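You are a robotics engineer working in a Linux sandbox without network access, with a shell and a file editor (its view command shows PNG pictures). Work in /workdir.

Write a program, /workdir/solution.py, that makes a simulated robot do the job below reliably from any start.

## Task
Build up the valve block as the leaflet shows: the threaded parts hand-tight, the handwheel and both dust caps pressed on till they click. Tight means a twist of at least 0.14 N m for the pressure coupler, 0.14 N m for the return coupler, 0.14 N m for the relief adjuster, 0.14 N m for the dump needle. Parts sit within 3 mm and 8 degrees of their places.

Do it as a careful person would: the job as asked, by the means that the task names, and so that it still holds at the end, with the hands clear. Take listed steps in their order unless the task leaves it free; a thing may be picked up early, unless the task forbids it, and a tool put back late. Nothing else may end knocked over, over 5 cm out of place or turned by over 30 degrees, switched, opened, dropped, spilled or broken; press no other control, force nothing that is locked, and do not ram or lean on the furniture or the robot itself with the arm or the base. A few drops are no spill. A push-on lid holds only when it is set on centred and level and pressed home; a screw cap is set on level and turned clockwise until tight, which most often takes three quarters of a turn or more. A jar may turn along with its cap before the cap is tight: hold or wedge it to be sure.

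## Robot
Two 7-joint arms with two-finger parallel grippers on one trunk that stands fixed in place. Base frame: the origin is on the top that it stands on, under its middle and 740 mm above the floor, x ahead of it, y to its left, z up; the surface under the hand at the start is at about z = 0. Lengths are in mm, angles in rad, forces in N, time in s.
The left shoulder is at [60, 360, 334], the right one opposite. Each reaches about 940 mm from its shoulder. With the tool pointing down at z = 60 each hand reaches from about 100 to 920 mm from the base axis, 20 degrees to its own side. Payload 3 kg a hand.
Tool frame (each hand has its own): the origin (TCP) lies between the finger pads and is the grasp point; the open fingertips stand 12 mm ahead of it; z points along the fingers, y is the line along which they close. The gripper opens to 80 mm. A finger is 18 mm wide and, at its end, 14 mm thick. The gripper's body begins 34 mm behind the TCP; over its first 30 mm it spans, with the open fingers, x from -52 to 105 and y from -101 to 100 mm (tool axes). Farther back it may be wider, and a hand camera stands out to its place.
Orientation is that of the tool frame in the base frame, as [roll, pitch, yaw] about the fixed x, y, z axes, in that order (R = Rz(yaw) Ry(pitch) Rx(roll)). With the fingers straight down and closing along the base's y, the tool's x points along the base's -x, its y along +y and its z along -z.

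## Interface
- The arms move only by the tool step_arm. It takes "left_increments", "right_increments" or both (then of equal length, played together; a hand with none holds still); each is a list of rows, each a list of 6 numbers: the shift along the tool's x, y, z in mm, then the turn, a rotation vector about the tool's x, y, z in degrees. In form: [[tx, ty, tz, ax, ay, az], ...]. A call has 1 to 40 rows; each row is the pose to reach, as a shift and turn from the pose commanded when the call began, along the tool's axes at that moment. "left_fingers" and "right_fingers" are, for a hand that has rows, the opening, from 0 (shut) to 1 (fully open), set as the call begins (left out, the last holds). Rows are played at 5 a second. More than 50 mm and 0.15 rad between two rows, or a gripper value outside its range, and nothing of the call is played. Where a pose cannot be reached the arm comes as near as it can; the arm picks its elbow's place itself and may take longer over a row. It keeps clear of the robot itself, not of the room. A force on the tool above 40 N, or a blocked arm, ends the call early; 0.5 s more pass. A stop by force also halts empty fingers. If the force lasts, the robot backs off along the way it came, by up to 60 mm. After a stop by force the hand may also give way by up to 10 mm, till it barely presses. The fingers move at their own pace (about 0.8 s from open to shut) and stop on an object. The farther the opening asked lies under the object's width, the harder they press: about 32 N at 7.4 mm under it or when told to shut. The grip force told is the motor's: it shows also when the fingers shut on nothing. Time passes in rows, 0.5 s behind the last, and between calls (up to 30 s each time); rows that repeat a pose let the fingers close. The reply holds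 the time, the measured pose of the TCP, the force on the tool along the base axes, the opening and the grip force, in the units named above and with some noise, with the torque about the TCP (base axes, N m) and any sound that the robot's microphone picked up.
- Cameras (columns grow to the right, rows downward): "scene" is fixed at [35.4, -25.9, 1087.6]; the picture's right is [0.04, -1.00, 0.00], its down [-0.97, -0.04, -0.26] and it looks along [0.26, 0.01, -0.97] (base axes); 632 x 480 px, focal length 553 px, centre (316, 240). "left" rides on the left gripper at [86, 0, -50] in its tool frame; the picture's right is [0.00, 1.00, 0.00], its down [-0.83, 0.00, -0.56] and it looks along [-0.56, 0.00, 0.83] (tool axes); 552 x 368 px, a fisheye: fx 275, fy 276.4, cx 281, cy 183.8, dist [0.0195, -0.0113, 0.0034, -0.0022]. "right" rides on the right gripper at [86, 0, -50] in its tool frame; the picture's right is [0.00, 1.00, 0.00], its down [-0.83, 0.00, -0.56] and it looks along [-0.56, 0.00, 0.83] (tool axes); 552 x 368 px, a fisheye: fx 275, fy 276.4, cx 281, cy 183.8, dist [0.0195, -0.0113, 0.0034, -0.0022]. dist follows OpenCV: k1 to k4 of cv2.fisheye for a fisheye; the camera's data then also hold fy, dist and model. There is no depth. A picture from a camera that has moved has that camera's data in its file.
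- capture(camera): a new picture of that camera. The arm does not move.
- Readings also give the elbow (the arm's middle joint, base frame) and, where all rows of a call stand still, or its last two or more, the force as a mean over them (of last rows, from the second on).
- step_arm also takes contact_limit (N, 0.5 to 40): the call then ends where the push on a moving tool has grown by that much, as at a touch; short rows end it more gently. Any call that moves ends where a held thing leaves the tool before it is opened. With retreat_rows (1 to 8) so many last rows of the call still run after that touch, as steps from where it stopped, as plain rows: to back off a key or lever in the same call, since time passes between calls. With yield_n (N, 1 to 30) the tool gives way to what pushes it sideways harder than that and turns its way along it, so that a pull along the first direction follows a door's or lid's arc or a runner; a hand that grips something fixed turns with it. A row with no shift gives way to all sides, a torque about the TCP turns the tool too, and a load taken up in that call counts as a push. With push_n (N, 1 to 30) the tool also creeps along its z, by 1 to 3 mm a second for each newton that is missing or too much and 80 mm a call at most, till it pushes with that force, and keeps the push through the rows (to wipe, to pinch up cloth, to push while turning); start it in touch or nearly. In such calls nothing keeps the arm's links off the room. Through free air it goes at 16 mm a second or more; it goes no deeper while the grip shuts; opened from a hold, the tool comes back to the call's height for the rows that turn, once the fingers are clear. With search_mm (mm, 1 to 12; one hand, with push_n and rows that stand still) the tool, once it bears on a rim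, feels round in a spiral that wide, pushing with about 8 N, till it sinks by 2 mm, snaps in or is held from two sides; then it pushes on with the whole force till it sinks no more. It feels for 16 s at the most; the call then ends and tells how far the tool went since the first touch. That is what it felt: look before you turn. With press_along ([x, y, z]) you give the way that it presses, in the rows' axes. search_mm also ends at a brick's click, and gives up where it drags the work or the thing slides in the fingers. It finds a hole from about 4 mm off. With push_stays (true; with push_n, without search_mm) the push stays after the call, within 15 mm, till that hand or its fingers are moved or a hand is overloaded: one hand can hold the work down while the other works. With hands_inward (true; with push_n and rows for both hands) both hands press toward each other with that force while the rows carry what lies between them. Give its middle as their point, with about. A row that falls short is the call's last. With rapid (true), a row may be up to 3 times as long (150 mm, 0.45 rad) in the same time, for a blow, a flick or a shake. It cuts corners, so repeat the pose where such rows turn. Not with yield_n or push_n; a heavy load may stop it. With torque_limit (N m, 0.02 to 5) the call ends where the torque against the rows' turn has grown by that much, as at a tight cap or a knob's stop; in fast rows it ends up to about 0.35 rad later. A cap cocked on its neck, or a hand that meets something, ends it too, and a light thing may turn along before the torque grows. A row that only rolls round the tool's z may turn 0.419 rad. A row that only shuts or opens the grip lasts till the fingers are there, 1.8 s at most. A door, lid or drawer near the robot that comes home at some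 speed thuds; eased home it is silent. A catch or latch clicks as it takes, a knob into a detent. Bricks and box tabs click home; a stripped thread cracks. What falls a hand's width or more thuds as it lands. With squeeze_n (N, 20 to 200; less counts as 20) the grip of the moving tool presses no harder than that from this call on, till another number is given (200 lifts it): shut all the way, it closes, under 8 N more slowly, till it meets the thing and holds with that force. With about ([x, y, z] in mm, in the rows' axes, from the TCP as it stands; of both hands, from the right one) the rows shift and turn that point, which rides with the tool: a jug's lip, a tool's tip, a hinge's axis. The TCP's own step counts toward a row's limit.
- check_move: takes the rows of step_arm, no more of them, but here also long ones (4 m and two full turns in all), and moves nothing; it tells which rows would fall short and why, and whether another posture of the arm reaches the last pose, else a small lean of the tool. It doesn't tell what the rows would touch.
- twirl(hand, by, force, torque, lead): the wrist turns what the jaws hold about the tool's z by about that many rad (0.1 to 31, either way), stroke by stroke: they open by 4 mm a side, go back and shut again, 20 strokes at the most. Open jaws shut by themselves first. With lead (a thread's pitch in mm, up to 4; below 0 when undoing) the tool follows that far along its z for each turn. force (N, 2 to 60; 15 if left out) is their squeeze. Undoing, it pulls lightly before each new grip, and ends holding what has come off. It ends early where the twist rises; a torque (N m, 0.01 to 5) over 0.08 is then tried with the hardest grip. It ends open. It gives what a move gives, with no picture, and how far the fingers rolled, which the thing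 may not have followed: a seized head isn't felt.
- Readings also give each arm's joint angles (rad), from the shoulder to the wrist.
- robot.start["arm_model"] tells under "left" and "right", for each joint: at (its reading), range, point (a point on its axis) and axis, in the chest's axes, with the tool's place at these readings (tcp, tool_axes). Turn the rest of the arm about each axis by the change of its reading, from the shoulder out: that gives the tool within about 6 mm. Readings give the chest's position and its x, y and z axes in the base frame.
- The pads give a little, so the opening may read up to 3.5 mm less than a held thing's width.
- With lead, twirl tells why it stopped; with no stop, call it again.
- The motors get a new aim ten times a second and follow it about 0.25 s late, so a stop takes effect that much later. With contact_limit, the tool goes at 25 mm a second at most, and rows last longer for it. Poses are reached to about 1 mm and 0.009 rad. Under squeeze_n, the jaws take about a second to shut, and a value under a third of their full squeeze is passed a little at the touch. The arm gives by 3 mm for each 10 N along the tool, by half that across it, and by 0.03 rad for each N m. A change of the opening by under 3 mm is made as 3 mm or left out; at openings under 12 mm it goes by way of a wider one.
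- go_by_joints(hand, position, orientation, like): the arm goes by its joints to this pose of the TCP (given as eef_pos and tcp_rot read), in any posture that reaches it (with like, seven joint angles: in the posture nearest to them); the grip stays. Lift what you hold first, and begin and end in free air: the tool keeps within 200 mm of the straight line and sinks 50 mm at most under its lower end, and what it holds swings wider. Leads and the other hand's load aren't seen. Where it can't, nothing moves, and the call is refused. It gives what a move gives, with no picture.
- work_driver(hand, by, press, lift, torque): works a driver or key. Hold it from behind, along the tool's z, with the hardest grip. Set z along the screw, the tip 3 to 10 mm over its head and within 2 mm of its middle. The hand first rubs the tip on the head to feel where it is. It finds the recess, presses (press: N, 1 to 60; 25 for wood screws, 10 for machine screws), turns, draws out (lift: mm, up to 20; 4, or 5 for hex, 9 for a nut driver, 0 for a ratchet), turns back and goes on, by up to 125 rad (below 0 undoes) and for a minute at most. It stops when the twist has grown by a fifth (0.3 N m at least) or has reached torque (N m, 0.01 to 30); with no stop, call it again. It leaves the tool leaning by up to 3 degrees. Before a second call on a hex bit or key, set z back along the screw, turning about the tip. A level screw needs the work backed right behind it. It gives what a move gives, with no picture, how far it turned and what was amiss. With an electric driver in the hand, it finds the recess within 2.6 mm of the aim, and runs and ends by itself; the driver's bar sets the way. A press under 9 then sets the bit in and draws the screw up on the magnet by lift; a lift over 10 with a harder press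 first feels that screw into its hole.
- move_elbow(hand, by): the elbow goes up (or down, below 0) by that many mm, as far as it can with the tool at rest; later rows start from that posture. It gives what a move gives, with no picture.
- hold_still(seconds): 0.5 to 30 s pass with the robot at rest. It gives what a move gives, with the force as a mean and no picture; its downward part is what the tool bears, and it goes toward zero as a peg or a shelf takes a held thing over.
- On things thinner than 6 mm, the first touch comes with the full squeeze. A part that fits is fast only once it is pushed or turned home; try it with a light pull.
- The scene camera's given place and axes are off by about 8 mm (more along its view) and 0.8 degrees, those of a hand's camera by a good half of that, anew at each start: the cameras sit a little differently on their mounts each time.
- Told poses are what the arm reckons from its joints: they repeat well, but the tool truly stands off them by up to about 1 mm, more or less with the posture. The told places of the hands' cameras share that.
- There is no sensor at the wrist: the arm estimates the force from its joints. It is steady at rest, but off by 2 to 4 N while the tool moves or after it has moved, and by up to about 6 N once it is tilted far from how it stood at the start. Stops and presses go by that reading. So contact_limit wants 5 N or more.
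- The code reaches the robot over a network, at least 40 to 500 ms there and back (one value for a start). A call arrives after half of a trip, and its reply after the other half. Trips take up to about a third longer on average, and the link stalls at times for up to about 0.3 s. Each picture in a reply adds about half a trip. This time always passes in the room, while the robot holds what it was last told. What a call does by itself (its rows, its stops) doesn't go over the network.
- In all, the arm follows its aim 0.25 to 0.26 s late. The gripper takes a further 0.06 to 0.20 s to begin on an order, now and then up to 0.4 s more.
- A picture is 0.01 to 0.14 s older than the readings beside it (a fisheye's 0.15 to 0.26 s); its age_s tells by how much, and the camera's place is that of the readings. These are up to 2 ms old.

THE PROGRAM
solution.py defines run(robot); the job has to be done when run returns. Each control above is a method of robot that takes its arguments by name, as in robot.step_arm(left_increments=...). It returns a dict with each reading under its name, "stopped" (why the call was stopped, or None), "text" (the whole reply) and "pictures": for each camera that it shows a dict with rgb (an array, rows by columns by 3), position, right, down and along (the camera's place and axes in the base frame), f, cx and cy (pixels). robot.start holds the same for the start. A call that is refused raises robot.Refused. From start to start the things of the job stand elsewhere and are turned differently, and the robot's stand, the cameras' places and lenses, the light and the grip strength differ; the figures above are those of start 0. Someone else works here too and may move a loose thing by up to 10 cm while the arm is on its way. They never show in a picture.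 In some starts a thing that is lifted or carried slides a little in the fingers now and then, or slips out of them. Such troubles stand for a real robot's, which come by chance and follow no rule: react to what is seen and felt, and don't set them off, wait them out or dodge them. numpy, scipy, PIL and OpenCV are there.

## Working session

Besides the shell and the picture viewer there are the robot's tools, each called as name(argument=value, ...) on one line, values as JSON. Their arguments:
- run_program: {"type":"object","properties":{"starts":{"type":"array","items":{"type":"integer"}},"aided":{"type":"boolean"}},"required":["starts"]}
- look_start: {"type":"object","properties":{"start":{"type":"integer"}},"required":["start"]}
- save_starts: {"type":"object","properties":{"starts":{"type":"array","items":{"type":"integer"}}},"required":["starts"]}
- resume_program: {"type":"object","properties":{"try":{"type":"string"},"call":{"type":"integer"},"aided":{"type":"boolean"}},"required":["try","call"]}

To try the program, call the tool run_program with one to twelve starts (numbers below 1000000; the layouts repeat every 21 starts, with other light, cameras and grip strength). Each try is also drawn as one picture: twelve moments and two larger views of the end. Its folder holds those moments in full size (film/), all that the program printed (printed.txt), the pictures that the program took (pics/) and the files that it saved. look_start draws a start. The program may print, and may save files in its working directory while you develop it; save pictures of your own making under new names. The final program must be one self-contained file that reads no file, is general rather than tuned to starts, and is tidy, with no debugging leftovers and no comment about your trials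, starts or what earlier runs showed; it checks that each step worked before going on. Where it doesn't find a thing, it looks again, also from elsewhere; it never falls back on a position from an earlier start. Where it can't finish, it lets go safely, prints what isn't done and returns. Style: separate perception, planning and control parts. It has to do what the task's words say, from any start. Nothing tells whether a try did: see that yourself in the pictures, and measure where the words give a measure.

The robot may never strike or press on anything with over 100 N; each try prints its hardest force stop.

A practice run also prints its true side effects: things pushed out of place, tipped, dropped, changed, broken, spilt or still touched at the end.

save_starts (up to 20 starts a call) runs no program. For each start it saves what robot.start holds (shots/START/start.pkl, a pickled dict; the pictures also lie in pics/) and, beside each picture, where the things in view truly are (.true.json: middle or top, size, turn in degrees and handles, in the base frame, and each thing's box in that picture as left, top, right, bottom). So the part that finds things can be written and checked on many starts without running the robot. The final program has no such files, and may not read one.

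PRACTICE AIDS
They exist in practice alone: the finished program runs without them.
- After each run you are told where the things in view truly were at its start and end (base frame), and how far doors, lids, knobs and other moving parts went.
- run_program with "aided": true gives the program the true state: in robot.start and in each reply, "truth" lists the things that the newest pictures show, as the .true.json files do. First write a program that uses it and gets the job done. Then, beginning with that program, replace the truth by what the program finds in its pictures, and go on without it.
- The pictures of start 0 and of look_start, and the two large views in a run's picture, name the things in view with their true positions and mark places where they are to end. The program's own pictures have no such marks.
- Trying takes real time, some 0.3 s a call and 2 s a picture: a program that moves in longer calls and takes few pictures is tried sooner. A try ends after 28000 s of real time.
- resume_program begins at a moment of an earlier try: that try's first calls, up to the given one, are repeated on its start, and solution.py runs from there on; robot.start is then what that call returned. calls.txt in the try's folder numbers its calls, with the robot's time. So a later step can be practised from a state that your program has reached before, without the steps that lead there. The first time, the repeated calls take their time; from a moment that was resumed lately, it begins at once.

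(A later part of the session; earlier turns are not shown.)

```bash
cd /workdir; cat src/40_kin.py src/45_plan.py src/50_rig.py
```

```text
# ======================================================================================
# Planning: the robot's body
# ======================================================================================

def rod(start, end, radius, count):
    """A row of spheres, each as x, y, z, radius."""
    return np.c_[np.linspace(start, end, count), np.full(count, radius)]


LINK_A = (0, 0, 0, 82.5, -82.5, 0, 88)       # modified Denavit-Hartenberg figures of an arm
LINK_D = (0, 0, 316, 0, 384, 0, 0)
LINK_TWIST = (0, -90, 90, 90, -90, 90, 90)
JOINT_SIGN = {"left": (-1, 1, -1, -1, -1, -1, -1), "right": (1, 1, 1, -1, 1, -1, 1)}
JOINT_ZERO = (0, 0, 0, 0, 0, np.pi, 0)
TOOL_LENGTH = 207.0
LINK_SPHERES = (
    np.r_[rod((0, -75, 0), (0, -30, 0), 58, 2), rod((0, -15, -65), (0, 0, -170), 58, 3)],
    np.r_[rod((0, 0, 30), (0, 0, 75), 58, 2), rod((0, -65, 15), (0, -170, 0), 58, 3)],
    np.r_[rod((0, 0, -110), (30, 10, -50), 58, 2), rod((82, 20, 0), (82, 60, 0), 55, 2)],
    np.r_[rod((0, 0, 20), (0, 0, 60), 55, 2), rod((-50, 50, 10), (-82, 95, 0), 58, 2)],
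    np.r_[rod((0, 0, -230), (0, 35, -185), 56, 2), rod((0, 75, -145), (0, 95, -55), 36, 4),
          rod((0, 45, 0), (0, 80, 0), 52, 2)],
    np.r_[[(0, 0, 0, 50)], rod((85, -10, 0), (85, 38, 0), 48, 2)],
    rod((0, 0, 45), (0, 0, 72), 47, 2),
)
HAND_SPHERES = np.r_[
    rod((0, -86, -50), (0, 86, -50), 17, 11), rod((0, -80, -68), (0, 80, -68), 24, 8),
    rod((0, -78, -88), (0, 78, -88), 25, 7), rod((-38, 0, -57), (-38, 0, -74), 19, 2),
    rod((0, -65, -130), (0, 65, -130), 28, 2), rod((35, 0, -92), (72, 0, -74), 9, 4),
    rod((93, -7, -62), (93, 7, -62), 20, 2)]
FINGER_SPHERES = np.r_[grid((-5, 0, 5), (4, 10), (8, 2), (4,)), grid((-3, 3), (7,), (-5,), (7,)),
                       [(0, 14, -14, 10), (0, 18, -27, 11)]]
PAD_X, PAD_Z = (-8.5, 8.5), (-5.0, 11.0)     # where the pads bear, in the tool frame
CAMERA = Pose(np.array([86.0, 0.0, -50.0]), turn("y", -34) @ turn("z", 90))
ARM_MARGIN, HAND_MARGIN = 8.0, 3.0
OWN_BODY_MARGIN = 22.0                       # the arms refuse to come much nearer to the robot itself


def gripper_spheres(width):
    """The hand and its fingers at this opening, in the tool frame."""
    finger = FINGER_SPHERES + (0, width / 2, 0, 0)
    return np.r_[HAND_SPHERES + (0, 0, 0, HAND_MARGIN), finger, finger * (1, -1, 1, 1)]


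class Chain:
    """Kinematics of one arm, for many postures at once."""

    def __init__(self, hand, start):
        model = start["arm_model"][hand]
        self.sign = np.array(JOINT_SIGN[hand])
        self.low, self.high = np.array(model["range"]).T
        self.shoulder = np.array(model["point"][0]) + start["chest position"]
        self.twists = [turn("x", twist) for twist in LINK_TWIST]
        self.tool_turn = np.eye(3)
        self.tool_turn = self.frames([model["at"]])[1][0, 7].T @ nearest_rotation(np.array(model["tool_axes"]).T)

    def frames(self, postures):
        """Origins and axes of the seven links and of the tool."""
        angles = np.asarray(postures, float) * self.sign + JOINT_ZERO
        count = len(angles)
        origins, axes = np.empty((count, 8, 3)), np.empty((count, 8, 3, 3))
        p, R = np.tile(self.shoulder, (count, 1)), np.tile(np.eye(3), (count, 1, 1))
        for j in range(7):
            R = (R.reshape(-1, 3) @ self.twists[j]).reshape(-1, 3, 3)
            p = p + LINK_A[j] * R[..., 0] + LINK_D[j] * R[..., 2]
            c, s = np.cos(angles[:, j, None]), np.sin(angles[:, j, None])
            R = np.stack([c * R[..., 0] + s * R[..., 1], c * R[..., 1] - s * R[..., 0], R[..., 2]], -1)
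            origins[:, j], axes[:, j] = p, R
        origins[:, 7], axes[:, 7] = p + TOOL_LENGTH * R[..., 2], R @ self.tool_turn
        return origins, axes

    def tool(self, posture):
        origins, axes = self.frames([posture])
        return Pose(origins[0, 7], axes[0, 7])

    def spheres(self, postures, tool_spheres):
        """Centres (per posture), radii and link numbers of the spheres that cover arm and tool."""
        origins, axes = self.frames(postures)
        groups = [s + (0, 0, 0, ARM_MARGIN) for s in LINK_SPHERES] + [tool_spheres]
        centres = [origins[:, j, None] + s[:, :3] @ axes[:, j].transpose(0, 2, 1) for j, s in enumerate(groups)]
        links = np.concatenate([np.full(len(s), j) for j, s in enumerate(groups)])
        return np.concatenate(centres, 1), np.concatenate(groups)[:, 3], links

    def room(self, postures):
        """How far the joint nearest to its end is from it."""
        return np.minimum(postures - self.low, self.high - postures).min(-1)

    def solve(self, p, R, seeds, steps=40, centring=0.3):
        """Postures near the seeds that bring the tool to these poses, and which of them do."""
        q = np.array(seeds, float)
        low, high = self.low + 0.03, self.high - 0.03
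        for step in range(steps):
            origins, axes = self.frames(q)
            miss = np.c_[(p - origins[:, 7]) / 300,
                         Rotation.from_matrix(R @ axes[:, 7].transpose(0, 2, 1)).as_rotvec()]
            pivots = axes[:, :7, :, 2] * self.sign[:, None]
            jacobian = np.concatenate([np.cross(pivots, origins[:, 7:] - origins[:, :7]) / 300, pivots], 2)
            urge = np.clip(low + 0.5 - q, 0, None) - np.clip(q - high + 0.5, 0, None)
            urge *= centring * (step < steps - 6)
            free = np.ones_like(q)
            for _ in range(2):
                jt = jacobian * free[..., None]
                j = jt.transpose(0, 2, 1)
                pull = np.linalg.solve(j @ jt + 1e-3 * np.eye(6), miss[..., None] - j @ urge[..., None])
                change = urge * free + (jt @ pull)[..., 0]
                free *= ~(((q <= low) & (change < 0)) | ((q >= high) & (change > 0)))
            change *= np.minimum(1, 0.5 / (np.abs(change).max(1, keepdims=True) + 1e-9))
            q = np.clip(q + change, low, high)
        return q, np.linalg.norm(miss, axis=1) < 0.003

    def seeds(self, points):
        """Random postures that face these points roughly, elbow up."""
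        towards = np.asarray(points) - self.shoulder
        count = len(towards)
        q = RANDOM.uniform((-0.7, -0.3, -0.7, 1.8, -2.6, -0.2, -3.3), (0.7, 0.8, 0.7, 2.9, 2.6, 1.3, 1.8), (count, 7))
        q[:, 0] += self.sign[0] * np.arctan2(towards[:, 1], towards[:, 0])
        q[:, 4] *= RANDOM.choice([0.2, 1.0], count)
        return np.clip(q, self.low + 0.1, self.high - 0.1)


def foot_solids(shoulder):
    """The fixed foot of an arm."""
    foot = level(shoulder[0], shoulder[1])
    return [cylinder(foot, 73, 0, 45), cylinder(foot, 66, 0, 90), cylinder(foot, 59, 0, 145),
            box(foot, (-155, -97, 0), (25, 97, 16), 25), box(foot, (-145, -76, 0), (10, 76, 80), 25),
            box(foot, (-105, -62, 0), (0, 62, 120), 25)]


def mast_solids():
    """The camera mast between the arms."""
    foot = level(8, 0)
    return [cylinder(foot, 52, 0, 52), cylinder(foot, 40, 0, 100), box(foot, (-105, -28, 96), (72, 28, 117)),
            cylinder(Pose(foot.p + 117 * UP, turn("y", -13)), 18, 0, 900)]


class Space:
    """Where one arm may be: clear of the bench, the solids, the other arm and itself."""

    def __init__(self, chain, tool_spheres, solids, other_arm):
        self.chain, self.tool_spheres, self.solids, self.other_arm = chain, tool_spheres, solids, other_arm

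    def tool_gaps(self, p, R):
        """How far each of the tool's spheres is from everything, for each of these tool poses."""
        return self._gaps(p[:, None] + self.tool_spheres[:, :3] @ R.transpose(0, 2, 1), self.tool_spheres[:, 3])

    def clearance(self, postures, tool=True):
        """The smallest gap in each posture; without `tool`, its gaps to the solids are left out."""
        centres, radii, links = self.chain.spheres(postures, self.tool_spheres)
        outer, wrist, inner = links >= 2, links >= 4, links <= 1
        checked = outer & (tool | (links < 7))
        forearm = np.flatnonzero(links == 4)[:5]
        other, other_radii = self.other_arm
        return np.min([
            self._gaps(centres[:, checked], radii[checked]).min(1),
            self._between(centres[:, wrist], radii[wrist], centres[:, inner], radii[inner] + 12),
            self._between(centres[:, links == 7], radii[links == 7], centres[:, forearm], radii[forearm] - 20),
            self._between(centres[:, outer], radii[outer], other[None], other_radii + OWN_BODY_MARGIN)], 0)

    def _gaps(self, centres, radii):
        """Gaps of these spheres; those over 40 mm count as 40."""
        gaps = np.minimum(np.minimum(centres[..., 0] + 330, 1000 - np.abs(centres[..., 1])), centres[..., 2])
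        gaps, flat = np.minimum(gaps - radii, 40).ravel(), centres.reshape(-1, 3)
        radii = np.broadcast_to(radii, centres.shape[:-1]).ravel()
        x, y, z = np.ascontiguousarray(flat.T)
        for solid in self.solids:
            extent, middle = np.abs(solid.pose.R) @ solid.half + 40, solid.pose.p
            near = np.flatnonzero(np.abs(z - middle[2]) - radii < extent[2])
            near = near[(np.abs(x[near] - middle[0]) - radii[near] < extent[0])
                        & (np.abs(y[near] - middle[1]) - radii[near] < extent[1])]
            if len(near):
                gaps[near] = np.minimum(gaps[near], distance_to([solid], flat[near]) - radii[near])
        return gaps.reshape(centres.shape[:-1])

    @staticmethod
    def _between(a, a_radii, b, b_radii):
        squares = (a * a).sum(-1)[:, :, None] + (b * b).sum(-1)[:, None] - 2 * a @ b.transpose(0, 2, 1)
        return (np.sqrt(np.maximum(squares, 0)) - a_radii[:, None] - b_radii).min((1, 2))

    def route(self, start, goal, margin):
        """Postures from start to goal with straight, clear joint moves between them, or None."""
        ends = np.array([start, goal])
        end_gaps = np.minimum(self.clearance(ends) - 1, margin)

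        def needed(postures):
            away = np.abs(postures[:, None] - ends).max(-1)
            return np.minimum((end_gaps + 40 * away).min(1), margin)

        def clear(a, b):
            postures = np.linspace(a, b, int(np.abs(b - a).max() / 0.035) + 2)
            return (self.clearance(postures) >= needed(postures)).all()

        if clear(start, goal):
            return [goal]
        for count, spread in ((150, 0.35), (400, 0.7)):
            along = np.clip(RANDOM.uniform(-0.3, 1.3, (count, 1)), 0, 1)
            nodes = start + along * (goal - start) + RANDOM.normal(0, spread, (count, 7)) * RANDOM.random((count, 1))
            nodes = np.clip(nodes, self.chain.low + 0.06, self.chain.high - 0.06)
            nodes = np.r_[ends, nodes[self.clearance(nodes) >= needed(nodes)]]
            cost = np.linalg.norm((nodes[:, None] - nodes) * (1, 1.3, 1, 1, 0.6, 0.6, 0.4), axis=2) + 0.2
            checked = set()
            for _ in range(120):
                before = dijkstra(cost, indices=0, return_predecessors=True)[1]
                if before[1] < 0:
                    break
                path = [1]
                while path[0] != 0:
                    path.insert(0, before[path[0]])
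                for a, b in zip(path, path[1:]):
                    if (a, b) not in checked and not clear(nodes[a], nodes[b]):
                        cost[a, b] = cost[b, a] = 0
                        break
                    checked.add((a, b))
                else:
                    return list(nodes[path[1:]])
        return None




# ======================================================================================
# Planning: viewpoints, grasps and the ways to them
# ======================================================================================

PARKED = np.array([-1.0, -0.3, 0.0, 1.9, 0.0, 1.5, 0.0])
YAWS = np.arange(-180, 180, 15)
WRIST_SPHERE = (0, 0, -200, 66)
RELEASE_GAP = 14.0                           # how much the fingers open to let go
STROKES = (120, 60)                          # these bring the pads back onto a hexagon's flats


def other(hand):
    return HANDS[1 - HANDS.index(hand)]


def lowest(pose, spheres):
    return (pose.apply(spheres[:, :3])[:, 2] - spheres[:, 3]).min()


def part_spheres(item):
    """Spheres that fill a part."""
    inset = min(item.kind.radius, item.kind.height / 2) * 0.8
    heights = np.linspace(inset, item.kind.height - inset, 2 + item.kind.height // 14)
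    return np.c_[item.pose.apply(np.outer(heights, UP)), item.kind.radius_at(heights)]


def way_out(goal, direction, rise):
    """Tool poses from the goal outward, till the tool has risen so far and is over all loose parts."""
    rise = max(rise, LOOSE_HEIGHT + 2 - lowest(goal, np.r_[gripper_spheres(40), [WRIST_SPHERE]]))
    return [goal.shifted(direction * share * rise / direction[2]) for share in (0, 0.12, 0.3, 0.5, 0.75, 1)]


@dataclass
class Reach:
    """A way to a piece of work: by the joints to a posture in free air, then straight to the goal."""
    hand: str
    posture: np.ndarray
    path: list                               # tool poses, from the goal out to free air
    cost: float

    @property
    def goal(self):
        return self.path[0]

    @property
    def hover(self):
        return self.path[-1]


@dataclass
class Grasp:
    """Tool poses that hold a part in the same way, and differ by a turn about its axis."""
    part: Item
    tools: list
    width: float
    opening: float
    cost: float


@dataclass
class Target:
    """A pose for a held part, and how far the hand is to rise from there."""
    pose: Pose
    rise: float
    cost: float


@dataclass
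class Transfer:
    grasp: Grasp
    pick: Reach
    targets: list


def bearing(kind, in_hand):
    """The radius of the band that the pads would meet, and over what length they would bear on it."""
    heights = np.arange(0.5, kind.height)
    x, _, z = in_hand.apply(np.outer(heights, UP)).T
    radii = kind.radius_at(heights)
    beyond = np.max([PAD_X[0] - x, x - PAD_X[1], PAD_Z[0] - z, z - PAD_Z[1]], 0)
    if beyond.min() > 0:
        return 0.0, 0
    radius = radii[beyond < 2.5].max()
    return radius, int(((beyond <= 0) & (radii > radius - 0.9)).sum())


def grasps(item, floor):
    """The ways to take a part that stands or lies on a floor of this height."""
    kind, lying = item.kind, 35 < item.tilt < 145
    axis = item.pose.z if lying else UP
    styles = []
    if lying:
        for yaw, pitch, height in grid((0, 180), (-25, -15, 0, 15, 30, 45), np.arange(6, kind.height + 5, 4)):
            R = turn("z", np.degrees(np.arctan2(axis[1], axis[0])) + yaw) @ turn("y", pitch) @ DOWN
            styles.append((item.pose.apply(height * UP), R, 0, abs(pitch) / 60 + abs(height - kind.grip) / 30))
    else:
        heights = np.array([0, 4, 8, 11, -5]) + kind.grip
        for pitch, height, aside in grid((0, 15, -15, 25, -25, 35, 45, 55), heights, (0, 3.5, -3.5, 6, -6)):
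            point = item.centre + (height - kind.height / 2) * UP
            cost = abs(pitch) / 15 + abs(height - kind.grip) / 5 + abs(aside) / 3
< truncated lines 322-367 >
..., R = np.array([[pose.p for pose in path] for path in paths]), np.array([[pose.R for pose in path] for path in paths])
        gaps = space.tool_gaps(p.reshape(-1, 3), R.reshape(-1, 3, 3)).reshape(len(paths), p.shape[1], -1).min(1)
        cost = costs + 0.15 * (np.clip(1 - gaps / 9, 0, 1) ** 2).sum(1) + np.abs(p[:, 0, 1] - chain.shoulder[1]) / 900
        clear = np.flatnonzero(gaps.min(1) > 0)
        clear = clear[np.argsort(cost[clear])][:30]
        if not len(clear):
            return None
        seeds = max(seeds, 24 // len(clear))
        which = np.repeat(clear, seeds)
        postures, cost = chain.seeds(p[which, 0]), cost[which]
        postures[::seeds] = self.rig.posture(hand)
        strain = np.zeros(len(which))
        for index in range(p.shape[1]):
            before = postures
            postures, good = chain.solve(p[which, index], R[which, index], before, *((8, 0.0) if index else ()))
            good &= (chain.room(postures) > 0.06) & ((np.abs(postures - before).max(1) < 0.5) | (index == 0))
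            which, postures, cost, strain = which[good], postures[good], cost[good], strain[good]
            gap = space.clearance(postures, tool=False) if len(which) else strain
            strain = np.maximum(strain, 0.06 * np.clip(20 - gap, 0, 20) + self.effort(hand, postures))
            which, postures, cost, strain = which[gap > 0], postures[gap > 0], cost[gap > 0], strain[gap > 0]
            if not len(which):
                return None
        best = np.argmin(cost + strain)
        return Reach(hand, postures[best], paths[which[best]], (cost + strain)[best])

    def viewpoints(self, points, distance, times, most, hands=HANDS):
        """Poses from which each point is seen so many times, from differing sides and about so far."""
        options = [option for hand in hands for option in self._camera_places(hand, points, distance, 90 + 8 * most)]
        if not options:
            return []
        cameras = [option.goal @ CAMERA for option in options]
        eyes = np.array([camera.p for camera in cameras])[:, None]
        local = np.array([camera.inverse().apply(points) for camera in cameras])
        across, downward = (np.degrees(np.arctan2(local[..., axis], local[..., 2])) for axis in (0, 1))
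        quality = np.clip(3.2 - 2 * np.linalg.norm(local, axis=-1) / distance, 0, 1)
        quality *= (np.abs(across) < 46) & (np.abs(downward - 5) < 26)
        quality *= in_sight(self.rig.outline() + (self.bench.obstacles() if self.bench.leaflet else []), eyes, points)
        directions, costs = unit(points - eyes), np.array([option.cost for option in options])
        wanting, chosen = np.full(len(points), float(times)), []
        while len(chosen) < most:
            gains = np.minimum(quality, wanting).sum(1)
            best = np.argmax(gains / (3 + costs))
            if gains[best] < 0.05 * len(points) / most:
                break
            chosen.append(options[best])
            wanting = np.maximum(wanting - quality[best], 0)
            novelty = np.minimum(np.linalg.norm(directions - directions[best], axis=-1) / 0.7, 1)
            quality = quality * np.where(quality[best] > 0, novelty, 1)
            costs = costs + [0.5 * (option.hand != options[best].hand) * (len(chosen) == 1) for option in options]
        return self._tour(chosen)

    def _camera_places(self, hand, points, distance, count):
        targets = points[RANDOM.integers(len(points), size=count)]
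        azimuth, elevation = RANDOM.uniform(-180, 180, count), RANDOM.uniform(40, 88, count)
        R = turn("z", azimuth + RANDOM.normal(0, 12, count)) @ turn("y", np.clip(elevation - 62, -12, 25)) @ DOWN
        p = targets - distance * (turn("z", azimuth) @ turn("y", elevation))[:, :, 0] - R @ CAMERA.p
        p[:, 2] = np.maximum(p[:, 2], LOOSE_HEIGHT + 20)
        space, which = self.airspace(hand), np.tile(np.arange(count), 2)
        seeds = space.chain.seeds(p[which])
        seeds[:, 4] = np.clip(seeds[:, 4], -0.5, 0.5)
        postures, good = space.chain.solve(p[which], R[which], seeds)
        good &= (space.chain.room(postures) > 0.12) & (space.clearance(postures) > 14) & (np.abs(postures[:, 4]) < 1.8)
        costs = self.effort(hand, postures) + np.abs(p[which, 1] - space.chain.shoulder[1]) / 400
        return [Reach(hand, postures[i], [Pose(p[which[i]], R[which[i]])], costs[i]) for i in np.flatnonzero(good)]

    def _tour(self, reaches):
        """The reaches hand by hand, each time the nearest next."""
        tour = []
        for hand in sorted(HANDS, key=lambda hand: -np.abs(self.rig.posture(hand) - PARKED).max()):
            left, posture = [reach for reach in reaches if reach.hand == hand], self.rig.posture(hand)
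            while left:
                tour.append(left.pop(int(np.argmin([np.linalg.norm(reach.posture - posture) for reach in left]))))
                posture = tour[-1].posture
        return tour

    def picking(self, hand, item, grasp):
        """The best way for this hand to one of the grasp's tool poses, and out again with the part."""
        space, paths, costs = self.space(hand, grasp.opening, item), [], []
        gaps = space.tool_gaps(np.array([tool.p for tool in grasp.tools]), np.array([tool.R for tool in grasp.tools]))
        if gaps.min(1).max() <= 0:
            return None
        spheres = part_spheres(item)
        rise = LOOSE_HEIGHT + 2 - lowest(level(0, 0), spheres)
        for tool in (tool for tool, gap in zip(grasp.tools, gaps.min(1)) if gap > 0):
            ways = [UP] if tool.z[2] < -0.99 else [-tool.z, UP]
            paths += [way_out(tool, way, rise) for way in ways]
            costs += [0.3 * index for index in range(len(ways))]
        shifts = np.array([[pose.p - path[0].p for pose in path[2:]] for path in paths])
        free = (distance_to(space.solids, shifts[:, :, None] + spheres[:, :3]) > spheres[:, 3] - 1).all((1, 2))
        return self.reach(hand, space, [path for path, ok in zip(paths, free) if ok], np.array(costs)[free])

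    def placing(self, hand, held, width, targets):
        """The best way to bring a held part to one of the targets, turned to any yaw."""
        away = held.pose.R.T @ UP
        in_hand = held.pose @ level(0, 0, 0, np.degrees(np.arctan2(away[1] * (abs(away[0]) > 0.2), away[0])))
        paths, costs = [], []
        for target in targets:
            first = way_out(target.pose @ in_hand.inverse(), UP, target.rise)
            middle = Pose(Item(held.kind, target.pose).centre, np.eye(3))
            for yaw in YAWS:
                spin = middle @ level(0, 0, 0, yaw) @ middle.inverse()
                paths.append([spin @ tool for tool in first])
                costs.append(target.cost + (spin @ target.pose).z[0] + np.hypot(*target.pose.z[:2]))
        return self.reach(hand, self.space(hand, width + RELEASE_GAP), paths, np.array(costs))

    def seat_targets(self, step):
        """Where a part may be let go at its port. One that drops in may be let go higher at need."""
        rise = max(self.bench.mouth(step) + 18 - step.entry, step.kind.height - step.kind.grip + 30)
        lifts = (0, 4, 8, 13) if step.fastening == "none" else (0,)
        return [Target(self.bench.seat(step, step.entry + lift), rise - lift, lift / 5) for lift in lifts]

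    def free_targets(self, kind, tilt, avoid):
        """Roomy places to set a part down and take it anew, away from a place that did not serve."""
        spots = grid(range(300, 541, 30), range(-600, 601, 30), (0,))
        room = distance_to(self.rig.outline() + self.bench.obstacles(), spots + 10 * UP)
        far = np.linalg.norm(spots - self.bench.block.p, axis=1)
        cost = np.clip(110 - room, 0, None) / 20 + far / 300 + 9 * (np.linalg.norm(spots - avoid, axis=1) < 50)
        chosen = []
        for _ in range(3):
            chosen.append(Target(kind.resting(spots[cost.argmin()] + UP, 0, tilt), LOOSE_HEIGHT, cost.min()))
            cost = cost + 9 * (np.linalg.norm(spots - spots[cost.argmin()], axis=1) < 120)
        return chosen

    def board_targets(self, kind, tilt):
        """Places near the boards' edges, where the hand can come in lower than on the bench."""
        return [Target(kind.resting(self.bench.place(board).apply((x, y, board.size[2] + 1)), 0, tilt), LOOSE_HEIGHT, 2)
                for board in (POPPET_BOARD, COUPLER_BOARD)
                for x, y in ((0, board.size[1] - 16), (0, 16 - board.size[1]))]

    def transfer(self, item, targets):
        """The best pick of a part from which the same hand can set it at one of the targets, or None."""
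        best, best_cost, floor = None, np.inf, self.bench.floor(item.centre[None])[0]
        ends = [item, item.reversed()] if item.kind.reversible and item.tilt > 35 else [item]
        hands = sorted(HANDS, key=lambda hand: abs(self.rig.chains[hand].shoulder[1] - item.centre[1]))
        for grasp in sorted((grasp for end in ends for grasp in grasps(end, floor)), key=lambda grasp: grasp.cost):
            if grasp.cost + 3 > best_cost:
                break
            for hand in hands:
                pick = self.picking(hand, item, grasp)
                if pick and grasp.cost + pick.cost < best_cost:
                    held = Item(item.kind, pick.goal.inverse() @ grasp.part.pose)
                    place = self.placing(hand, held, grasp.width, targets)
                    if place and grasp.cost + pick.cost + place.cost < best_cost:
                        best, best_cost = Transfer(grasp, pick, targets), grasp.cost + pick.cost + place.cost
        return best

    def restaging(self, item):
        """A transfer that brings a part nearer to standing upright where both hands can get at it."""
        kind, lying = item.kind, 90 + item.kind.lean
        if item.tilt < 35:
            return self.transfer(item, self.free_targets(kind, 0, item.centre))
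        if item.tilt > 145:
            return self.transfer(item, self.free_targets(kind, lying, item.centre) + self.board_targets(kind, lying))
        return self.transfer(item, self.free_targets(kind, lying, item.centre))

    def turning(self, step, item):
        """A way to a threaded part in its port with room for a stroke, which ends at the path's start."""
        opening = 2 * step.kind.radius_at(step.kind.grip - 8) * 1.16 + 10
        options = []
        for stroke in STROKES:
            tool, rise = self.bench.seat(step, step.home + step.kind.grip), step.kind.height - step.kind.grip + 40
            paths = [[tool @ Pose(0 * UP, turn("z", yaw - back) @ DOWN) for back in np.arange(stroke, 0, -10)]
                     + way_out(tool @ Pose(0 * UP, turn("z", yaw) @ DOWN), UP, rise) for yaw in range(-180, 180, 10)]
            options = [self.reach(hand, self.space(hand, opening, item), paths) for hand in HANDS]
            if any(options):
                return min(filter(None, options), key=lambda reach: reach.cost), stroke, opening
        raise Trouble(f"no room to turn the {step}")


# ======================================================================================
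# Control: the robot's moves and readings
# ======================================================================================

class Slipped(Trouble):
    """The part that was held has left the fingers."""


class Rig:
    """The robot's controls, in terms of poses in the base frame."""

    def __init__(self, robot):
        self.robot, self.reply = robot, robot.start
        self.chains = {hand: Chain(hand, robot.start) for hand in HANDS}
        self.mast = mast_solids()
        self.feet = [solid for hand in HANDS for solid in foot_solids(self.chains[hand].shoulder)]

    def outline(self):
        """The parts of the robot that never move out of a camera's way."""
        return self.mast + self.feet + [cylinder(level(*chain.shoulder[:2]), 65, 140, 400) for chain in self.chains.values()]

    def pose(self, hand):
        return Pose(np.array(self.reply[f"{hand}_eef_pos"], float),
                    Rotation.from_euler("xyz", self.reply[f"{hand}_tcp_rot"]).as_matrix())

    def posture(self, hand):
        return np.array(self.reply[f"{hand}_joint angles"], float)

    def width(self, hand):
        return self.reply[f"{hand}_width"]

    def order(self, control, **arguments):
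        """Give one order. Returns why it was stopped, or an empty text."""
        try:
            self.reply = getattr(self.robot, control)(**arguments)
        except self.robot.Refused as refusal:
            raise Trouble(f"the robot refused: {refusal}") from None
        stop = self.reply["stopped"] or ""
        if "left the tool" in stop:
            raise Slipped("the part slipped out of the fingers")
        return stop

    def travel(self, hand, space, posture):
        """Go to a posture by the joints, round whatever is in the way."""
        trouble = Trouble("found no clear way for the arm")
        for margin, stride in ((15, 1.6), (15, 0.6), (25, 0.6), (6, 0.6)):
            try:
                route = space.route(self.posture(hand), posture, margin)
                for waypoint in route or ():
                    self._stride(hand, waypoint, stride)
                if route:
                    return
            except Slipped:
                raise
            except Trouble as error:
                trouble = error
        raise trouble

    def _stride(self, hand, goal, stride):
        start = self.posture(hand)
        for posture in np.linspace(start, goal, int(np.abs(goal - start).max() / stride) + 2)[1:]:
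            tool = self.chains[hand].tool(posture)
            stop = self.order("go_by_joints", hand=hand, position=tool.p.tolist(), like=posture.tolist(),
                              orientation=Rotation.from_matrix(tool.R).as_euler("xyz").tolist())
            if stop:
                raise Trouble(stop)

    def glide(self, hand, goal, pace=15.0, opening=None, **options):
        """Move the tool straight to a pose, by `pace` mm a row. Returns why it stopped short, if it did."""
        move = self.pose(hand).inverse() @ goal
        whole = np.r_[move.p, Rotation.from_matrix(move.R).as_rotvec(degrees=True)]
        count = 1 + int(max(np.linalg.norm(whole[:3]) / pace, np.linalg.norm(whole[3:5]) / 6, abs(whole[5]) / 8))
        return self._rows(hand, np.outer(np.linspace(0, 1, min(count, 40) + 1)[1:], whole), opening, **options)

    def stay(self, hand, rows, opening=None, **options):
        """Keep the tool's aim for some rows, while the fingers move or it presses."""
        return self._rows(hand, np.zeros((rows, 6)), opening, **options)

    def _rows(self, hand, rows, opening, **options):
        if opening is not None:
            options[f"{hand}_fingers"] = float(np.clip(opening / 80, 0, 1))
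        return self.order("step_arm", **{f"{hand}_increments": rows.tolist()}, **options)

    def picture(self, hand):
        self.order("hold_still", seconds=0.5)
        return self.robot.capture(camera=hand)["pictures"][hand]
```

```bash
cd /workdir; cat lib.py p1.py p3.py; ls; ls runs; ls runs/015_start21 | head -30
```

```text
import pickle,time,sys,glob,json,os
for f in sorted(glob.glob('/workdir/src/[0-4]*.py')): exec(compile(open(f).read(),f,'exec'))
np.set_printoptions(precision=2,suppress=True,linewidth=200)
L=pickle.load(open('/workdir/layouts.pkl','rb'))
START=pickle.load(open('/workdir/shots/0/start.pkl','rb'))
def block_of(layout):
    b=[x for x in L[layout%21] if 'board' in x['name']][0]; return np.array(b['centre'][:2])+[0,235 if 'coup' in b['name'] else -235]
def toolpose(now,h): return Pose(np.array(now[h+'_eef_pos'],float),Rotation.from_euler('xyz',now[h+'_tcp_rot']).as_matrix())
def oldview(s):
    v=View(s['hand'],s,toolpose(s['now'],s['hand']),CAMERA,s['now'][s['hand']+'_width']); v.tag=s['tag']; v.truth=s['truth']; v.width=s['now'][s['hand']+'_width']; v.raw=s['rgb']
    return v
def draw(v,items,k=2,box=None):
    im=cv2.resize(v.raw[...,::-1],None,fx=k,fy=k,interpolation=cv2.INTER_CUBIC)
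    for pts,col in items:
        for u in (v.project(pts)+0.5)*k-0.5:
            if np.abs(u).max()<9000: cv2.circle(im,(int(round(u[0])),int(round(u[1]))),0 if k<3 else 1,col,-1)
    return im
def sheet(ims,cols,name='v/a.png'):
    H=max(i.shape[0] for i in ims); W=max(i.shape[1] for i in ims)
    ims=[cv2.copyMakeBorder(i,0,H-i.shape[0],0,W-i.shape[1],0) for i in ims]
    while len(ims)%cols: ims.append(ims[0]*0)
    cv2.imwrite(name,np.vstack([np.hstack(ims[i:i+cols]) for i in range(0,len(ims),cols)]))
def edges(s,step=1.5):
    pts=[]
    if s.rounding==s.half[0]:
        a=np.radians(np.arange(0,360,10))
        for z in (-1,1): pts.append(s.pose.apply(np.c_[np.cos(a)*s.half[0],np.sin(a)*s.half[0],0*a+z*s.half[2]]))
    else:
        for ax in range(3):
            for u,v in grid((-1,1),(-1,1)):
                q=np.zeros((int(2*s.half[ax]/step)+2,3)); q[:,ax]=np.linspace(-1,1,len(q)); q[:,(ax+1)%3]=u; q[:,(ax+2)%3]=v; pts.append(s.pose.apply(q*s.half))
    return np.vstack(pts)
def load(d,tags=None):
    seats,places,lf=pickle.load(open('/workdir/cal.pkl','rb'))[d]; S=pickle.load(open(d+'/shots.pkl','rb')); V=[]
    for s in S:
        if tags is None or s['tag'].split()[0] in tags:
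            v=oldview(s); v.camera=v.tool@Pose(*seats[v.hand]); V.append(v)
    return V,Bench(Pose(*places),Pose(*lf))
def crop(v,P,half,size,items=(),up=UP):
    """perspective crop about P, half mm wide, with `up` upward"""
    z=unit(P-v.camera.p); x=unit(np.cross(z,up)); y=np.cross(z,x); g=np.linspace(-half,half,size)
    pts=P+g[None,:,None]*x+g[:,None,None]*y; px=v.project(pts).astype(np.float32)
    im=cv2.remap(np.ascontiguousarray(v.raw[...,::-1]),px,None,cv2.INTER_CUBIC); D=np.linalg.norm(P-v.camera.p)
    for q,col in items:
        d=q-v.camera.p; u=np.c_[d@x,d@y]/(d@z)[:,None]*D
        for a in (u+half)/(2*half)*(size-1):
            if np.abs(a).max()<5000: cv2.circle(im,(int(round(a[0])),int(round(a[1]))),0,col,-1)
    return im
from t7 import *
RUNS=sorted(glob.glob('runs/014*')+glob.glob('runs/015*'))
if __name__=='__main__':
  CAL={}
  for d in RUNS:
    st=int(d.split('start')[1]); S=pickle.load(open(d+'/shots.pkl','rb')); true=true_bench(L[st%21]); t=time.time()
    V=[oldview(s) for s in S if s['tag']=='overview']; b=Bench(); mounts={h:CAMERA for h in HANDS}
    b.block=find_block(V)
    if not b.block: print(st,len(V),'missing'); continue
    e0=(b.block.p-true.block.p)[:2].round(); t1=time.time()-t
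    b.leaflet=find_leaflet(V,b.block); 
    err=lambda: np.r_[(true.leaflet.inverse()@b.leaflet).p[:2],np.degrees((true.leaflet.inverse()@b.leaflet).R[1,0])].round(1)
    l0=err(); t2=time.time()-t
    V+=[oldview(s) for s in S if s['tag']=='calib']
    share=calibrate(V,b,mounts)
    b.leaflet=find_leaflet(V,b.block)
    print(st,len(V),e0,'leaf',l0,err(),'cal',np.r_[(b.block.p-true.block.p)[:2],np.degrees(b.block.R[1,0])].round(1),round(share,2),'t %.1f %.1f %.1f'%(t1,t2,time.time()-t))
    CAL[d]=({h:(mounts[h].p,mounts[h].R) for h in HANDS},(b.block.p,b.block.R),(b.leaflet.p,b.leaflet.R))
  pickle.dump(CAL,open('cal.pkl','wb'))
from p1 import *
def truth_items(v):
    out=[]
    for x in v.truth or []:
        if x['name'] in BYNAME and not any(np.linalg.norm(o.centre-x['centre'])<4 for o in out): out.append(true_item(x))
    return out
if __name__=='__main__':
  D={m:[] for m in MATERIALS+('mat',)}
  for d in RUNS:
    V,B=load(d,('close','low'))
    for v in V:
        T=truth_items(v); tn=tints(v.rgb)
        g=v.rgb[::8,::8].reshape(-1,3); g=tints(g); g=g[g[:,0]<-0.3]; ref=np.median(g[:,2]) if len(g)>50 else None
        if ref is None: continue
        D['mat'].append(g[::20]-[0,0,ref])
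        for it in T:
            if it.tilt>1 or np.linalg.norm(it.centre-v.camera.p)>200: continue
            eye=it.pose.inverse().apply(v.camera.p)-it.kind.height/2*UP; P=it.pose@level(0,0,0,np.degrees(np.arctan2(eye[1],eye[0])))
            s,m,a,e,l=sketch(it.kind,round(angle_between(eye,UP)),int(np.linalg.norm(eye)))
            pts=P.apply(s[:,:3]); n=s[:,3:]@P.R.T; r=unit(pts-v.camera.p); refl=r-2*(r*n).sum(1)[:,None]*n
            m=m+(np.isin(m,METALS)&(refl[:,2]<0))
            ok=v.sees(pts+0.5*n,B.things()+[so for o in T if o is not it for so in o.solids()])
            px=v.project(pts); dist=np.linalg.norm(px[:,None]-v.project(P.apply(e[:,:3])),axis=-1).min(1); ok&=dist>2
            c=sample(tn,px)-[0,0,ref]
            for k,name in enumerate(MATERIALS): D[name].append(c[ok&(m==k)])
  ims=[]
  for k in D:
    c=np.vstack(D[k]); D[k]=c; print(k,len(c),'med',np.median(c,0),'sd',(np.percentile(c,84,0)-np.percentile(c,16,0))/2,'p3',np.percentile(c,3,0),'p97',np.percentile(c,97,0))
    H=np.histogram2d(-c[:,1],c[:,0],150,[[-1.5,2],[-1.5,2]])[0]; im=cv2.resize(np.uint8(255*np.sqrt(H/H.max())),None,fx=2,fy=2); im=cv2.cvtColor(im,cv2.COLOR_GRAY2BGR); cv2.line(im,(128,0),(128,300),(0,0,150)); cv2.line(im,(0,128),(300,128),(0,0,150)); cv2.putText(im,k,(5,15),0,0.5,(0,255,255)); ims.append(im)
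  sheet(ims,4); pickle.dump(D,open('tints.pkl','wb'))
cal.pkl
dev
g1.py
g2.py
g3.py
g4.py
layouts.pkl
lib.py
o1.txt
o2.txt
p1.py
p2.py
p3.py
pics
prof.py
runs
sheet.py
shots
show.py
solution.py
src
src_old
start0
t1.py
t10.py
t11.py
t12.py
t13.py
t14.py
t15.py
t16.py
t17.py
t18.py
t19.py
t2.py
t3.py
t4.py
t5.py
t6.py
t7.py
t8.py
t9.py
tints.pkl
v
003_start0
004_start0
005_start0
006_start2
007_start0
008_start0
009_start20
010_start5
011_start0
012_start0
013_start0
013_start10
013_start3
013_start4
013_start7
013_start8
014_start1
014_start10
015_start21
015_start25
015_start29
015_start30
015_start32
015_start33
015_start34
015_start35
015_start36
015_start38
015_start40
015_start41
016_start25
016_start35
016_start41
calls.txt
film
film.png
moves.pkl
pics
printed.txt
shots.pkl
solution.py
```

```bash
cd /workdir; sed -n 85,152p src/45_plan.py; cat t7.py; cat dev/d1.py
```

```text
    radius = radii[beyond < 2.5].max()
    return radius, int(((beyond <= 0) & (radii > radius - 0.9)).sum())


def grasps(item, floor):
    """The ways to take a part that stands or lies on a floor of this height."""
    kind, lying = item.kind, 35 < item.tilt < 145
    axis = item.pose.z if lying else UP
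    styles = []
    if lying:
        for yaw, pitch, height in grid((0, 180), (-25, -15, 0, 15, 30, 45), np.arange(6, kind.height + 5, 4)):
            R = turn("z", np.degrees(np.arctan2(axis[1], axis[0])) + yaw) @ turn("y", pitch) @ DOWN
            styles.append((item.pose.apply(height * UP), R, 0, abs(pitch) / 60 + abs(height - kind.grip) / 30))
    else:
        heights = np.array([0, 4, 8, 11, -5]) + kind.grip
        for pitch, height, aside in grid((0, 15, -15, 25, -25, 35, 45, 55), heights, (0, 3.5, -3.5, 6, -6)):
            point = item.centre + (height - kind.height / 2) * UP
            cost = abs(pitch) / 15 + abs(height - kind.grip) / 5 + abs(aside) / 3
            styles.append((point, turn("y", pitch) @ DOWN, aside, cost))
    found = []
    for point, R, aside, cost in styles:
        tool = Pose(point - aside * R[:, 0], R)
        tool = tool.shifted(max(0, floor + 1.8 - lowest(tool, FINGER_SPHERES)) * UP)
        radius, length = bearing(kind, tool.inverse() @ item.pose)
        if length >= 5:
            middle = Pose(item.centre, np.eye(3))
            tools = [middle @ level(0, 0, 0, yaw) @ middle.inverse() @ tool for yaw in ([0] if lying else YAWS)]
            found += [Grasp(item, tools, 2 * radius, 2.3 * radius + gap, cost + max(0, 12 - length) / 3 + extra)
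                      for gap, extra in ((16, 0), (7, 2.5))]
    return found


class Planner:
    """Works out where the arms are to go; it moves nothing."""

    def __init__(self, rig, bench):
        self.rig, self.bench = rig, bench

    def space(self, hand, opening, without=None, other_posture=PARKED):
        centres, radii, _ = self.rig.chains[other(hand)].spheres([other_posture], gripper_spheres(80))
        solids = self.rig.mast + [solid.grown(OWN_BODY_MARGIN) for solid in self.rig.feet]
        return Space(self.rig.chains[hand], gripper_spheres(opening), solids + self.bench.obstacles(without),
                     (centres[0], radii))

    def airspace(self, hand, opening=80, held=None, other_posture=PARKED):
        """The space for long moves, which keeps over loose parts whether they are known or not."""
        space = self.space(hand, opening, None, other_posture)
        space.solids.append(box(level(0, 0), (-500, -1500, -10), (1500, 1500, LOOSE_HEIGHT - 16)))
        if held:
            space.tool_spheres = np.r_[space.tool_spheres, part_spheres(held)]
        return space

    def effort(self, hand, postures):
        """What it costs to go to these postures and to work in them."""
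        chain, moved = self.rig.chains[hand], np.abs(self.rig.posture(other(hand)) - PARKED).max() > 0.3
        return (0.2 * np.linalg.norm(postures - self.rig.posture(hand), axis=1) + 0.3 * moved
                + 5 * np.clip(0.35 - chain.room(postures), 0, 1) + 3 * np.clip(np.abs(postures[:, 4]) - 1.5, 0, 0.6))

    def reach(self, hand, space, paths, costs=0.0, seeds=6):
        """The best of these paths, which have equally many tool poses, that the arm can follow."""
        if not paths:
            return None
        chain = space.chain
        p, R = np.array([[pose.p for pose in path] for path in paths]), np.array([[pose.R for pose in path] for path in paths])
        gaps = space.tool_gaps(p.reshape(-1, 3), R.reshape(-1, 3, 3)).reshape(len(paths), p.shape[1], -1).min(1)
        cost = costs + 0.15 * (np.clip(1 - gaps / 9, 0, 1) ** 2).sum(1) + np.abs(p[:, 0, 1] - chain.shoulder[1]) / 900
        clear = np.flatnonzero(gaps.min(1) > 0)
        clear = clear[np.argsort(cost[clear])][:30]
from lib import *
exec(open('src/50_rig.py').read()); exec(open('dev/d1.py').read())
class Fake:
    start=START
def setup(l):
    rig=Rig(Fake); rig.reply=dict(START)
    for h in HANDS: rig.reply[h+'_joint angles']=PARKED
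    bench=true_bench(L[l]); return rig,bench,Planner(rig,bench)
def chain(plan,step,item,always=False):
    bench=plan.bench; out=[]; t=time.time(); loud=always
    for k in range(4):
        r=plan.transfer(item,plan.seat_targets(step)); final=r is not None
        r=r or plan.restaging(item)
        if r is None: out.append('NONE'); loud=True; break
        pick,g=r.pick,r.grasp; held=Item(item.kind,pick.goal.inverse()@g.part.pose); pl=plan.placing(pick.hand,held,g.width,r.targets)
        if pl is None: out.append('flaky'); loud=True; continue
        out.append(f"[{pick.hand} {angle_between(pick.goal.z,-UP):.0f}>{angle_between(pl.goal.z,-UP):.0f} c{g.cost:.1f} {pick.cost:.1f} {pl.cost:.1f} tcp{held.pose.inverse().p.round()} len{bearing(item.kind,held.pose)[1]} to{(pl.goal@held.pose).p.round()}]")
        loud|=g.cost>1.9 or pick.cost>4 or pl.cost>4 or not final or item.tilt>5
        if final: break
        bench.loose.remove(item); item=Item(item.kind,pl.goal@held.pose); item.pose.p[2]-=1; bench.loose.append(item)
    bench.loose.remove(item); t=time.time()-t
    return (' '.join(out)+f' {t:.1f}s') if loud or t>4 else None
if __name__=='__main__':
  for l in map(int,sys.argv[1:]):
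    rig,bench,plan=setup(l)
    for step in STEPS:
        item=[i for i in bench.loose if i.kind is step.kind][0]
        if item.tilt:
            f=Item(item.kind,Pose(item.centre,np.eye(3))@level(0,0,0,180)@Pose(-item.centre,np.eye(3))@item.pose); bench.loose.remove(item); bench.loose.append(f)
            print(l,step,item.centre,'flipped',chain(plan,step,f)); bench.loose.append(item)
        s=chain(plan,step,item)
        if s: print(l,step,item.centre,round(item.tilt),s,flush=True)
        new=Item(step.kind,bench.seat(step,step.home)); bench.fitted.append(new)
        if step.fastening=='screw':
            try: r,s,o=plan.turning(step,new)
            except Trouble as e: print(l,e)


import pickle,time,os
np.set_printoptions(precision=2,suppress=True,linewidth=200)
BYNAME={k.name:k for k in KINDS}
def true_bench(T):
    lf=[x for x in T if x['name']=='leaflet'][0]
    b=[x for x in T if 'board' in x['name']][0]; bc=np.array(b['centre'][:2])+[0,235 if 'coup' in b['name'] else -235]
    B=Bench(level(*bc),level(*lf['centre'][:2],0,lf['yaw']+90)@level(-94.3,0))
    for x in T:
        if x['name'] in BYNAME and not any(np.linalg.norm(y.centre[:2]-x['centre'][:2])<5 for y in B.loose): B.loose.append(true_item(x))
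    return B
def true_item(x,flip=0):
    k=BYNAME[x['name']]; R=turn('z',x['yaw']+90+flip)@turn('y',x['tilt']) if x['tilt'] else np.eye(3)
    return Item(k,Pose(np.array(x['centre'])-R[:,2]*k.height/2,R))
def layout_of(robot):
    L=pickle.load(open('/workdir/layouts.pkl','rb')); t0=[t for t in robot.start['truth'] if t['name']=='leaflet' or 1][0]
    return [T for T in L.values() if any(x['name']==t0['name'] and np.abs(np.subtract(x['centre'],t0['centre'])).max()<2 for x in T)][0]
```

```bash
cd /workdir; cat dev/d2.py; cat p2.py
```

```text
def run(robot):
    shots=[]
    try: job(robot,shots)
    finally: pickle.dump(shots,open('shots.pkl','wb')); pickle.dump(LOG,open('moves.pkl','wb'))
LOG=[]
def job(robot,shots):
    rig=Rig(robot); bench=Bench(); plan=Planner(rig,bench); true=true_bench(layout_of(robot))
    o=rig.order
    def order(c,**k):
        if c=='go_by_joints': LOG.append([k['hand'],rig.posture(k['hand']),np.array(k['like']),rig.posture(other(k['hand'])),None])
        try: s=o(c,**k)
        except Trouble as e:
            if c!='go_by_joints': print('  !!',c,e)
            raise
        if c=='go_by_joints': LOG[-1][4]=rig.posture(k['hand'])
        if s or 'out of reach' in rig.reply['text']: print('  stop',c,s,rig.reply['text'][:150])
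        return s
    rig.order=order
    def snap(h,tag):
        rig.order('hold_still',seconds=0.5); r=robot.capture(camera=h); pic=dict(r['pictures'][h])
        pic.update(tag=tag,hand=h,truth=r.get('truth'),now={k:v for k,v in rig.reply.items() if k not in('truth','pictures','text')}); shots.append(pic); return pic
    def park(h):
        if np.abs(rig.posture(h)-PARKED).max()>0.3: rig.travel(h,plan.airspace(h,80,None,rig.posture(other(h))),PARKED)
    def go(r): park(other(r.hand)); rig.travel(r.hand,plan.airspace(r.hand),r.posture)
    def watch(tag,points,*a,**k):
        t=time.process_time(); V=plan.viewpoints(points,*a,**k); t=time.process_time()-t; out=[]
        for r in V:
            try: go(r); out.append(snap(r.hand,tag))
            except Trouble as e: print('  lost view',e)
        if len(out)<2: print(rig.reply['clock'],tag,len(V),''.join(r.hand[0] for r in V),round(t,1),round(time.process_time()))
        return out
    for h in HANDS:
        T=rig.pose(h)
        if T.p[2]<350: rig.glide(h,T.shifted((350-T.p[2])*UP),25)
    park('left'); park('right')
    watch('overview',grid(range(150,701,50),range(-500,501,50),(40,)),520,2,4)
    bench.places=true.places; bench.leaflet=true.leaflet
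    holes=np.vstack([pose.apply([(x,y,f.size[2]+1) for x,y,_ in f.holes]) for f,pose in bench.places.items()])
    for h in HANDS: watch('calib',holes,180,3,7,[h])
    cells=grid(range(0,621,40),range(-720,721,40),(0,)); cells[:,2]=bench.floor(cells)+12
    cells=cells[distance_to(rig.outline()+bench.stand(),cells)>10]
    watch('survey',cells,270,2,20)
    bench.loose=true.loose
    for n,item in enumerate(sorted(bench.loose,key=lambda i:-i.centre[1])):
        tag=f'{n} {item.kind.name}'
        P=item.centre+grid((-30,0,30),(-30,0,30),(0,)); P[:,2]=bench.floor(P)+15; P=np.r_[P,[item.centre+UP*(item.kind.height/2+1 if item.tilt<20 else item.kind.radius+1)]*3]
        pics=watch('close '+tag,P,160,2,2)
        now=[t for p in pics for t in p['truth'] if t['name']==item.kind.name]
        if not any(np.linalg.norm(item.centre-t['centre'])<3 for t in now): print('moved?',tag,item.centre,[t['centre'] for t in now]); continue
        t=time.process_time(); best=None
        for g in sorted(grasps(item,bench.floor(item.centre[None])[0]),key=lambda g:g.cost):
            o2=[r for r in (plan.picking(h,item,g) for h in HANDS) if r]
            if o2: best=min(o2,key=lambda r:r.cost); break
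        if not best: print('no pick',tag,item.centre); continue
        try:
            go(best); way=best.hover.p-best.goal.p; top=item.centre[2]+(item.kind.height/2 if item.tilt<20 else item.kind.radius)
            s=min(1,(top+10-lowest(best.goal,FINGER_SPHERES))/way[2]); T=best.goal.shifted(s*way)
            rig.glide(best.hand,T,opening=g.opening); pic=snap(best.hand,'low '+tag); e=rig.pose(best.hand).p-T.p
            moved=not any(np.linalg.norm(item.centre-t['centre'])<3 for t in pic['truth'] if t['name']==item.kind.name)
            if moved: print(rig.reply['clock'],tag,item.centre,best.hand,'pitch',round(angle_between(best.goal.z,-UP)),'cost',round(g.cost,1),round(best.cost,1),'err',e,'MOVED' if moved else '')
            rig.glide(best.hand,best.hover,opening=80)
        except Trouble as e: print('trouble',tag,e)
    print('cpu',time.process_time())
from p1 import *
rows={k.name:[] for k in KINDS}
for d in RUNS:
    st=int(d.split('start')[1]); V,B=load(d,('close',)); seen=set()
    for v in V:
        name=' '.join(v.tag.split()[2:]); n=int(v.tag.split()[1])
        it=sorted(true_bench(L[st%21]).loose,key=lambda i:-i.centre[1])[n] if st%21!=17 else None
        if it is None or it.kind.name!=name or n in seen or not v.sees(it.centre[None]+UP*5)[0]: continue
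        seen.add(n); rows[name].append((it.tilt+B.floor(it.centre[None])[0]+RANDOM.random(),crop(v,it.centre,38,160)))
ims=[]
for k in rows:
    r=sorted(rows[k],key=lambda a:-a[0])[:10]; ims+=[a[1] for a in r]+[r[0][1]*0]*(10-len(r))
sheet(ims,10)
```

View /workdir/start0/pics/000_scene.png

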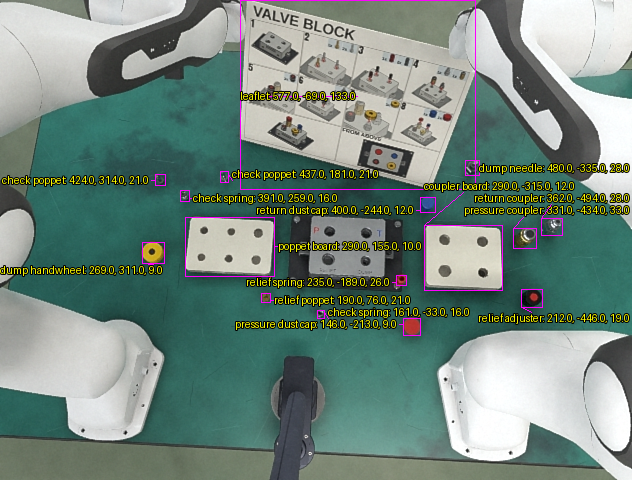

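```bash
cd /workdir; export OMP_NUM_THREADS=1; time python p2.py
```

```text
real	0m3.747s
user	0m3.393s
sys	0m0.532s
```

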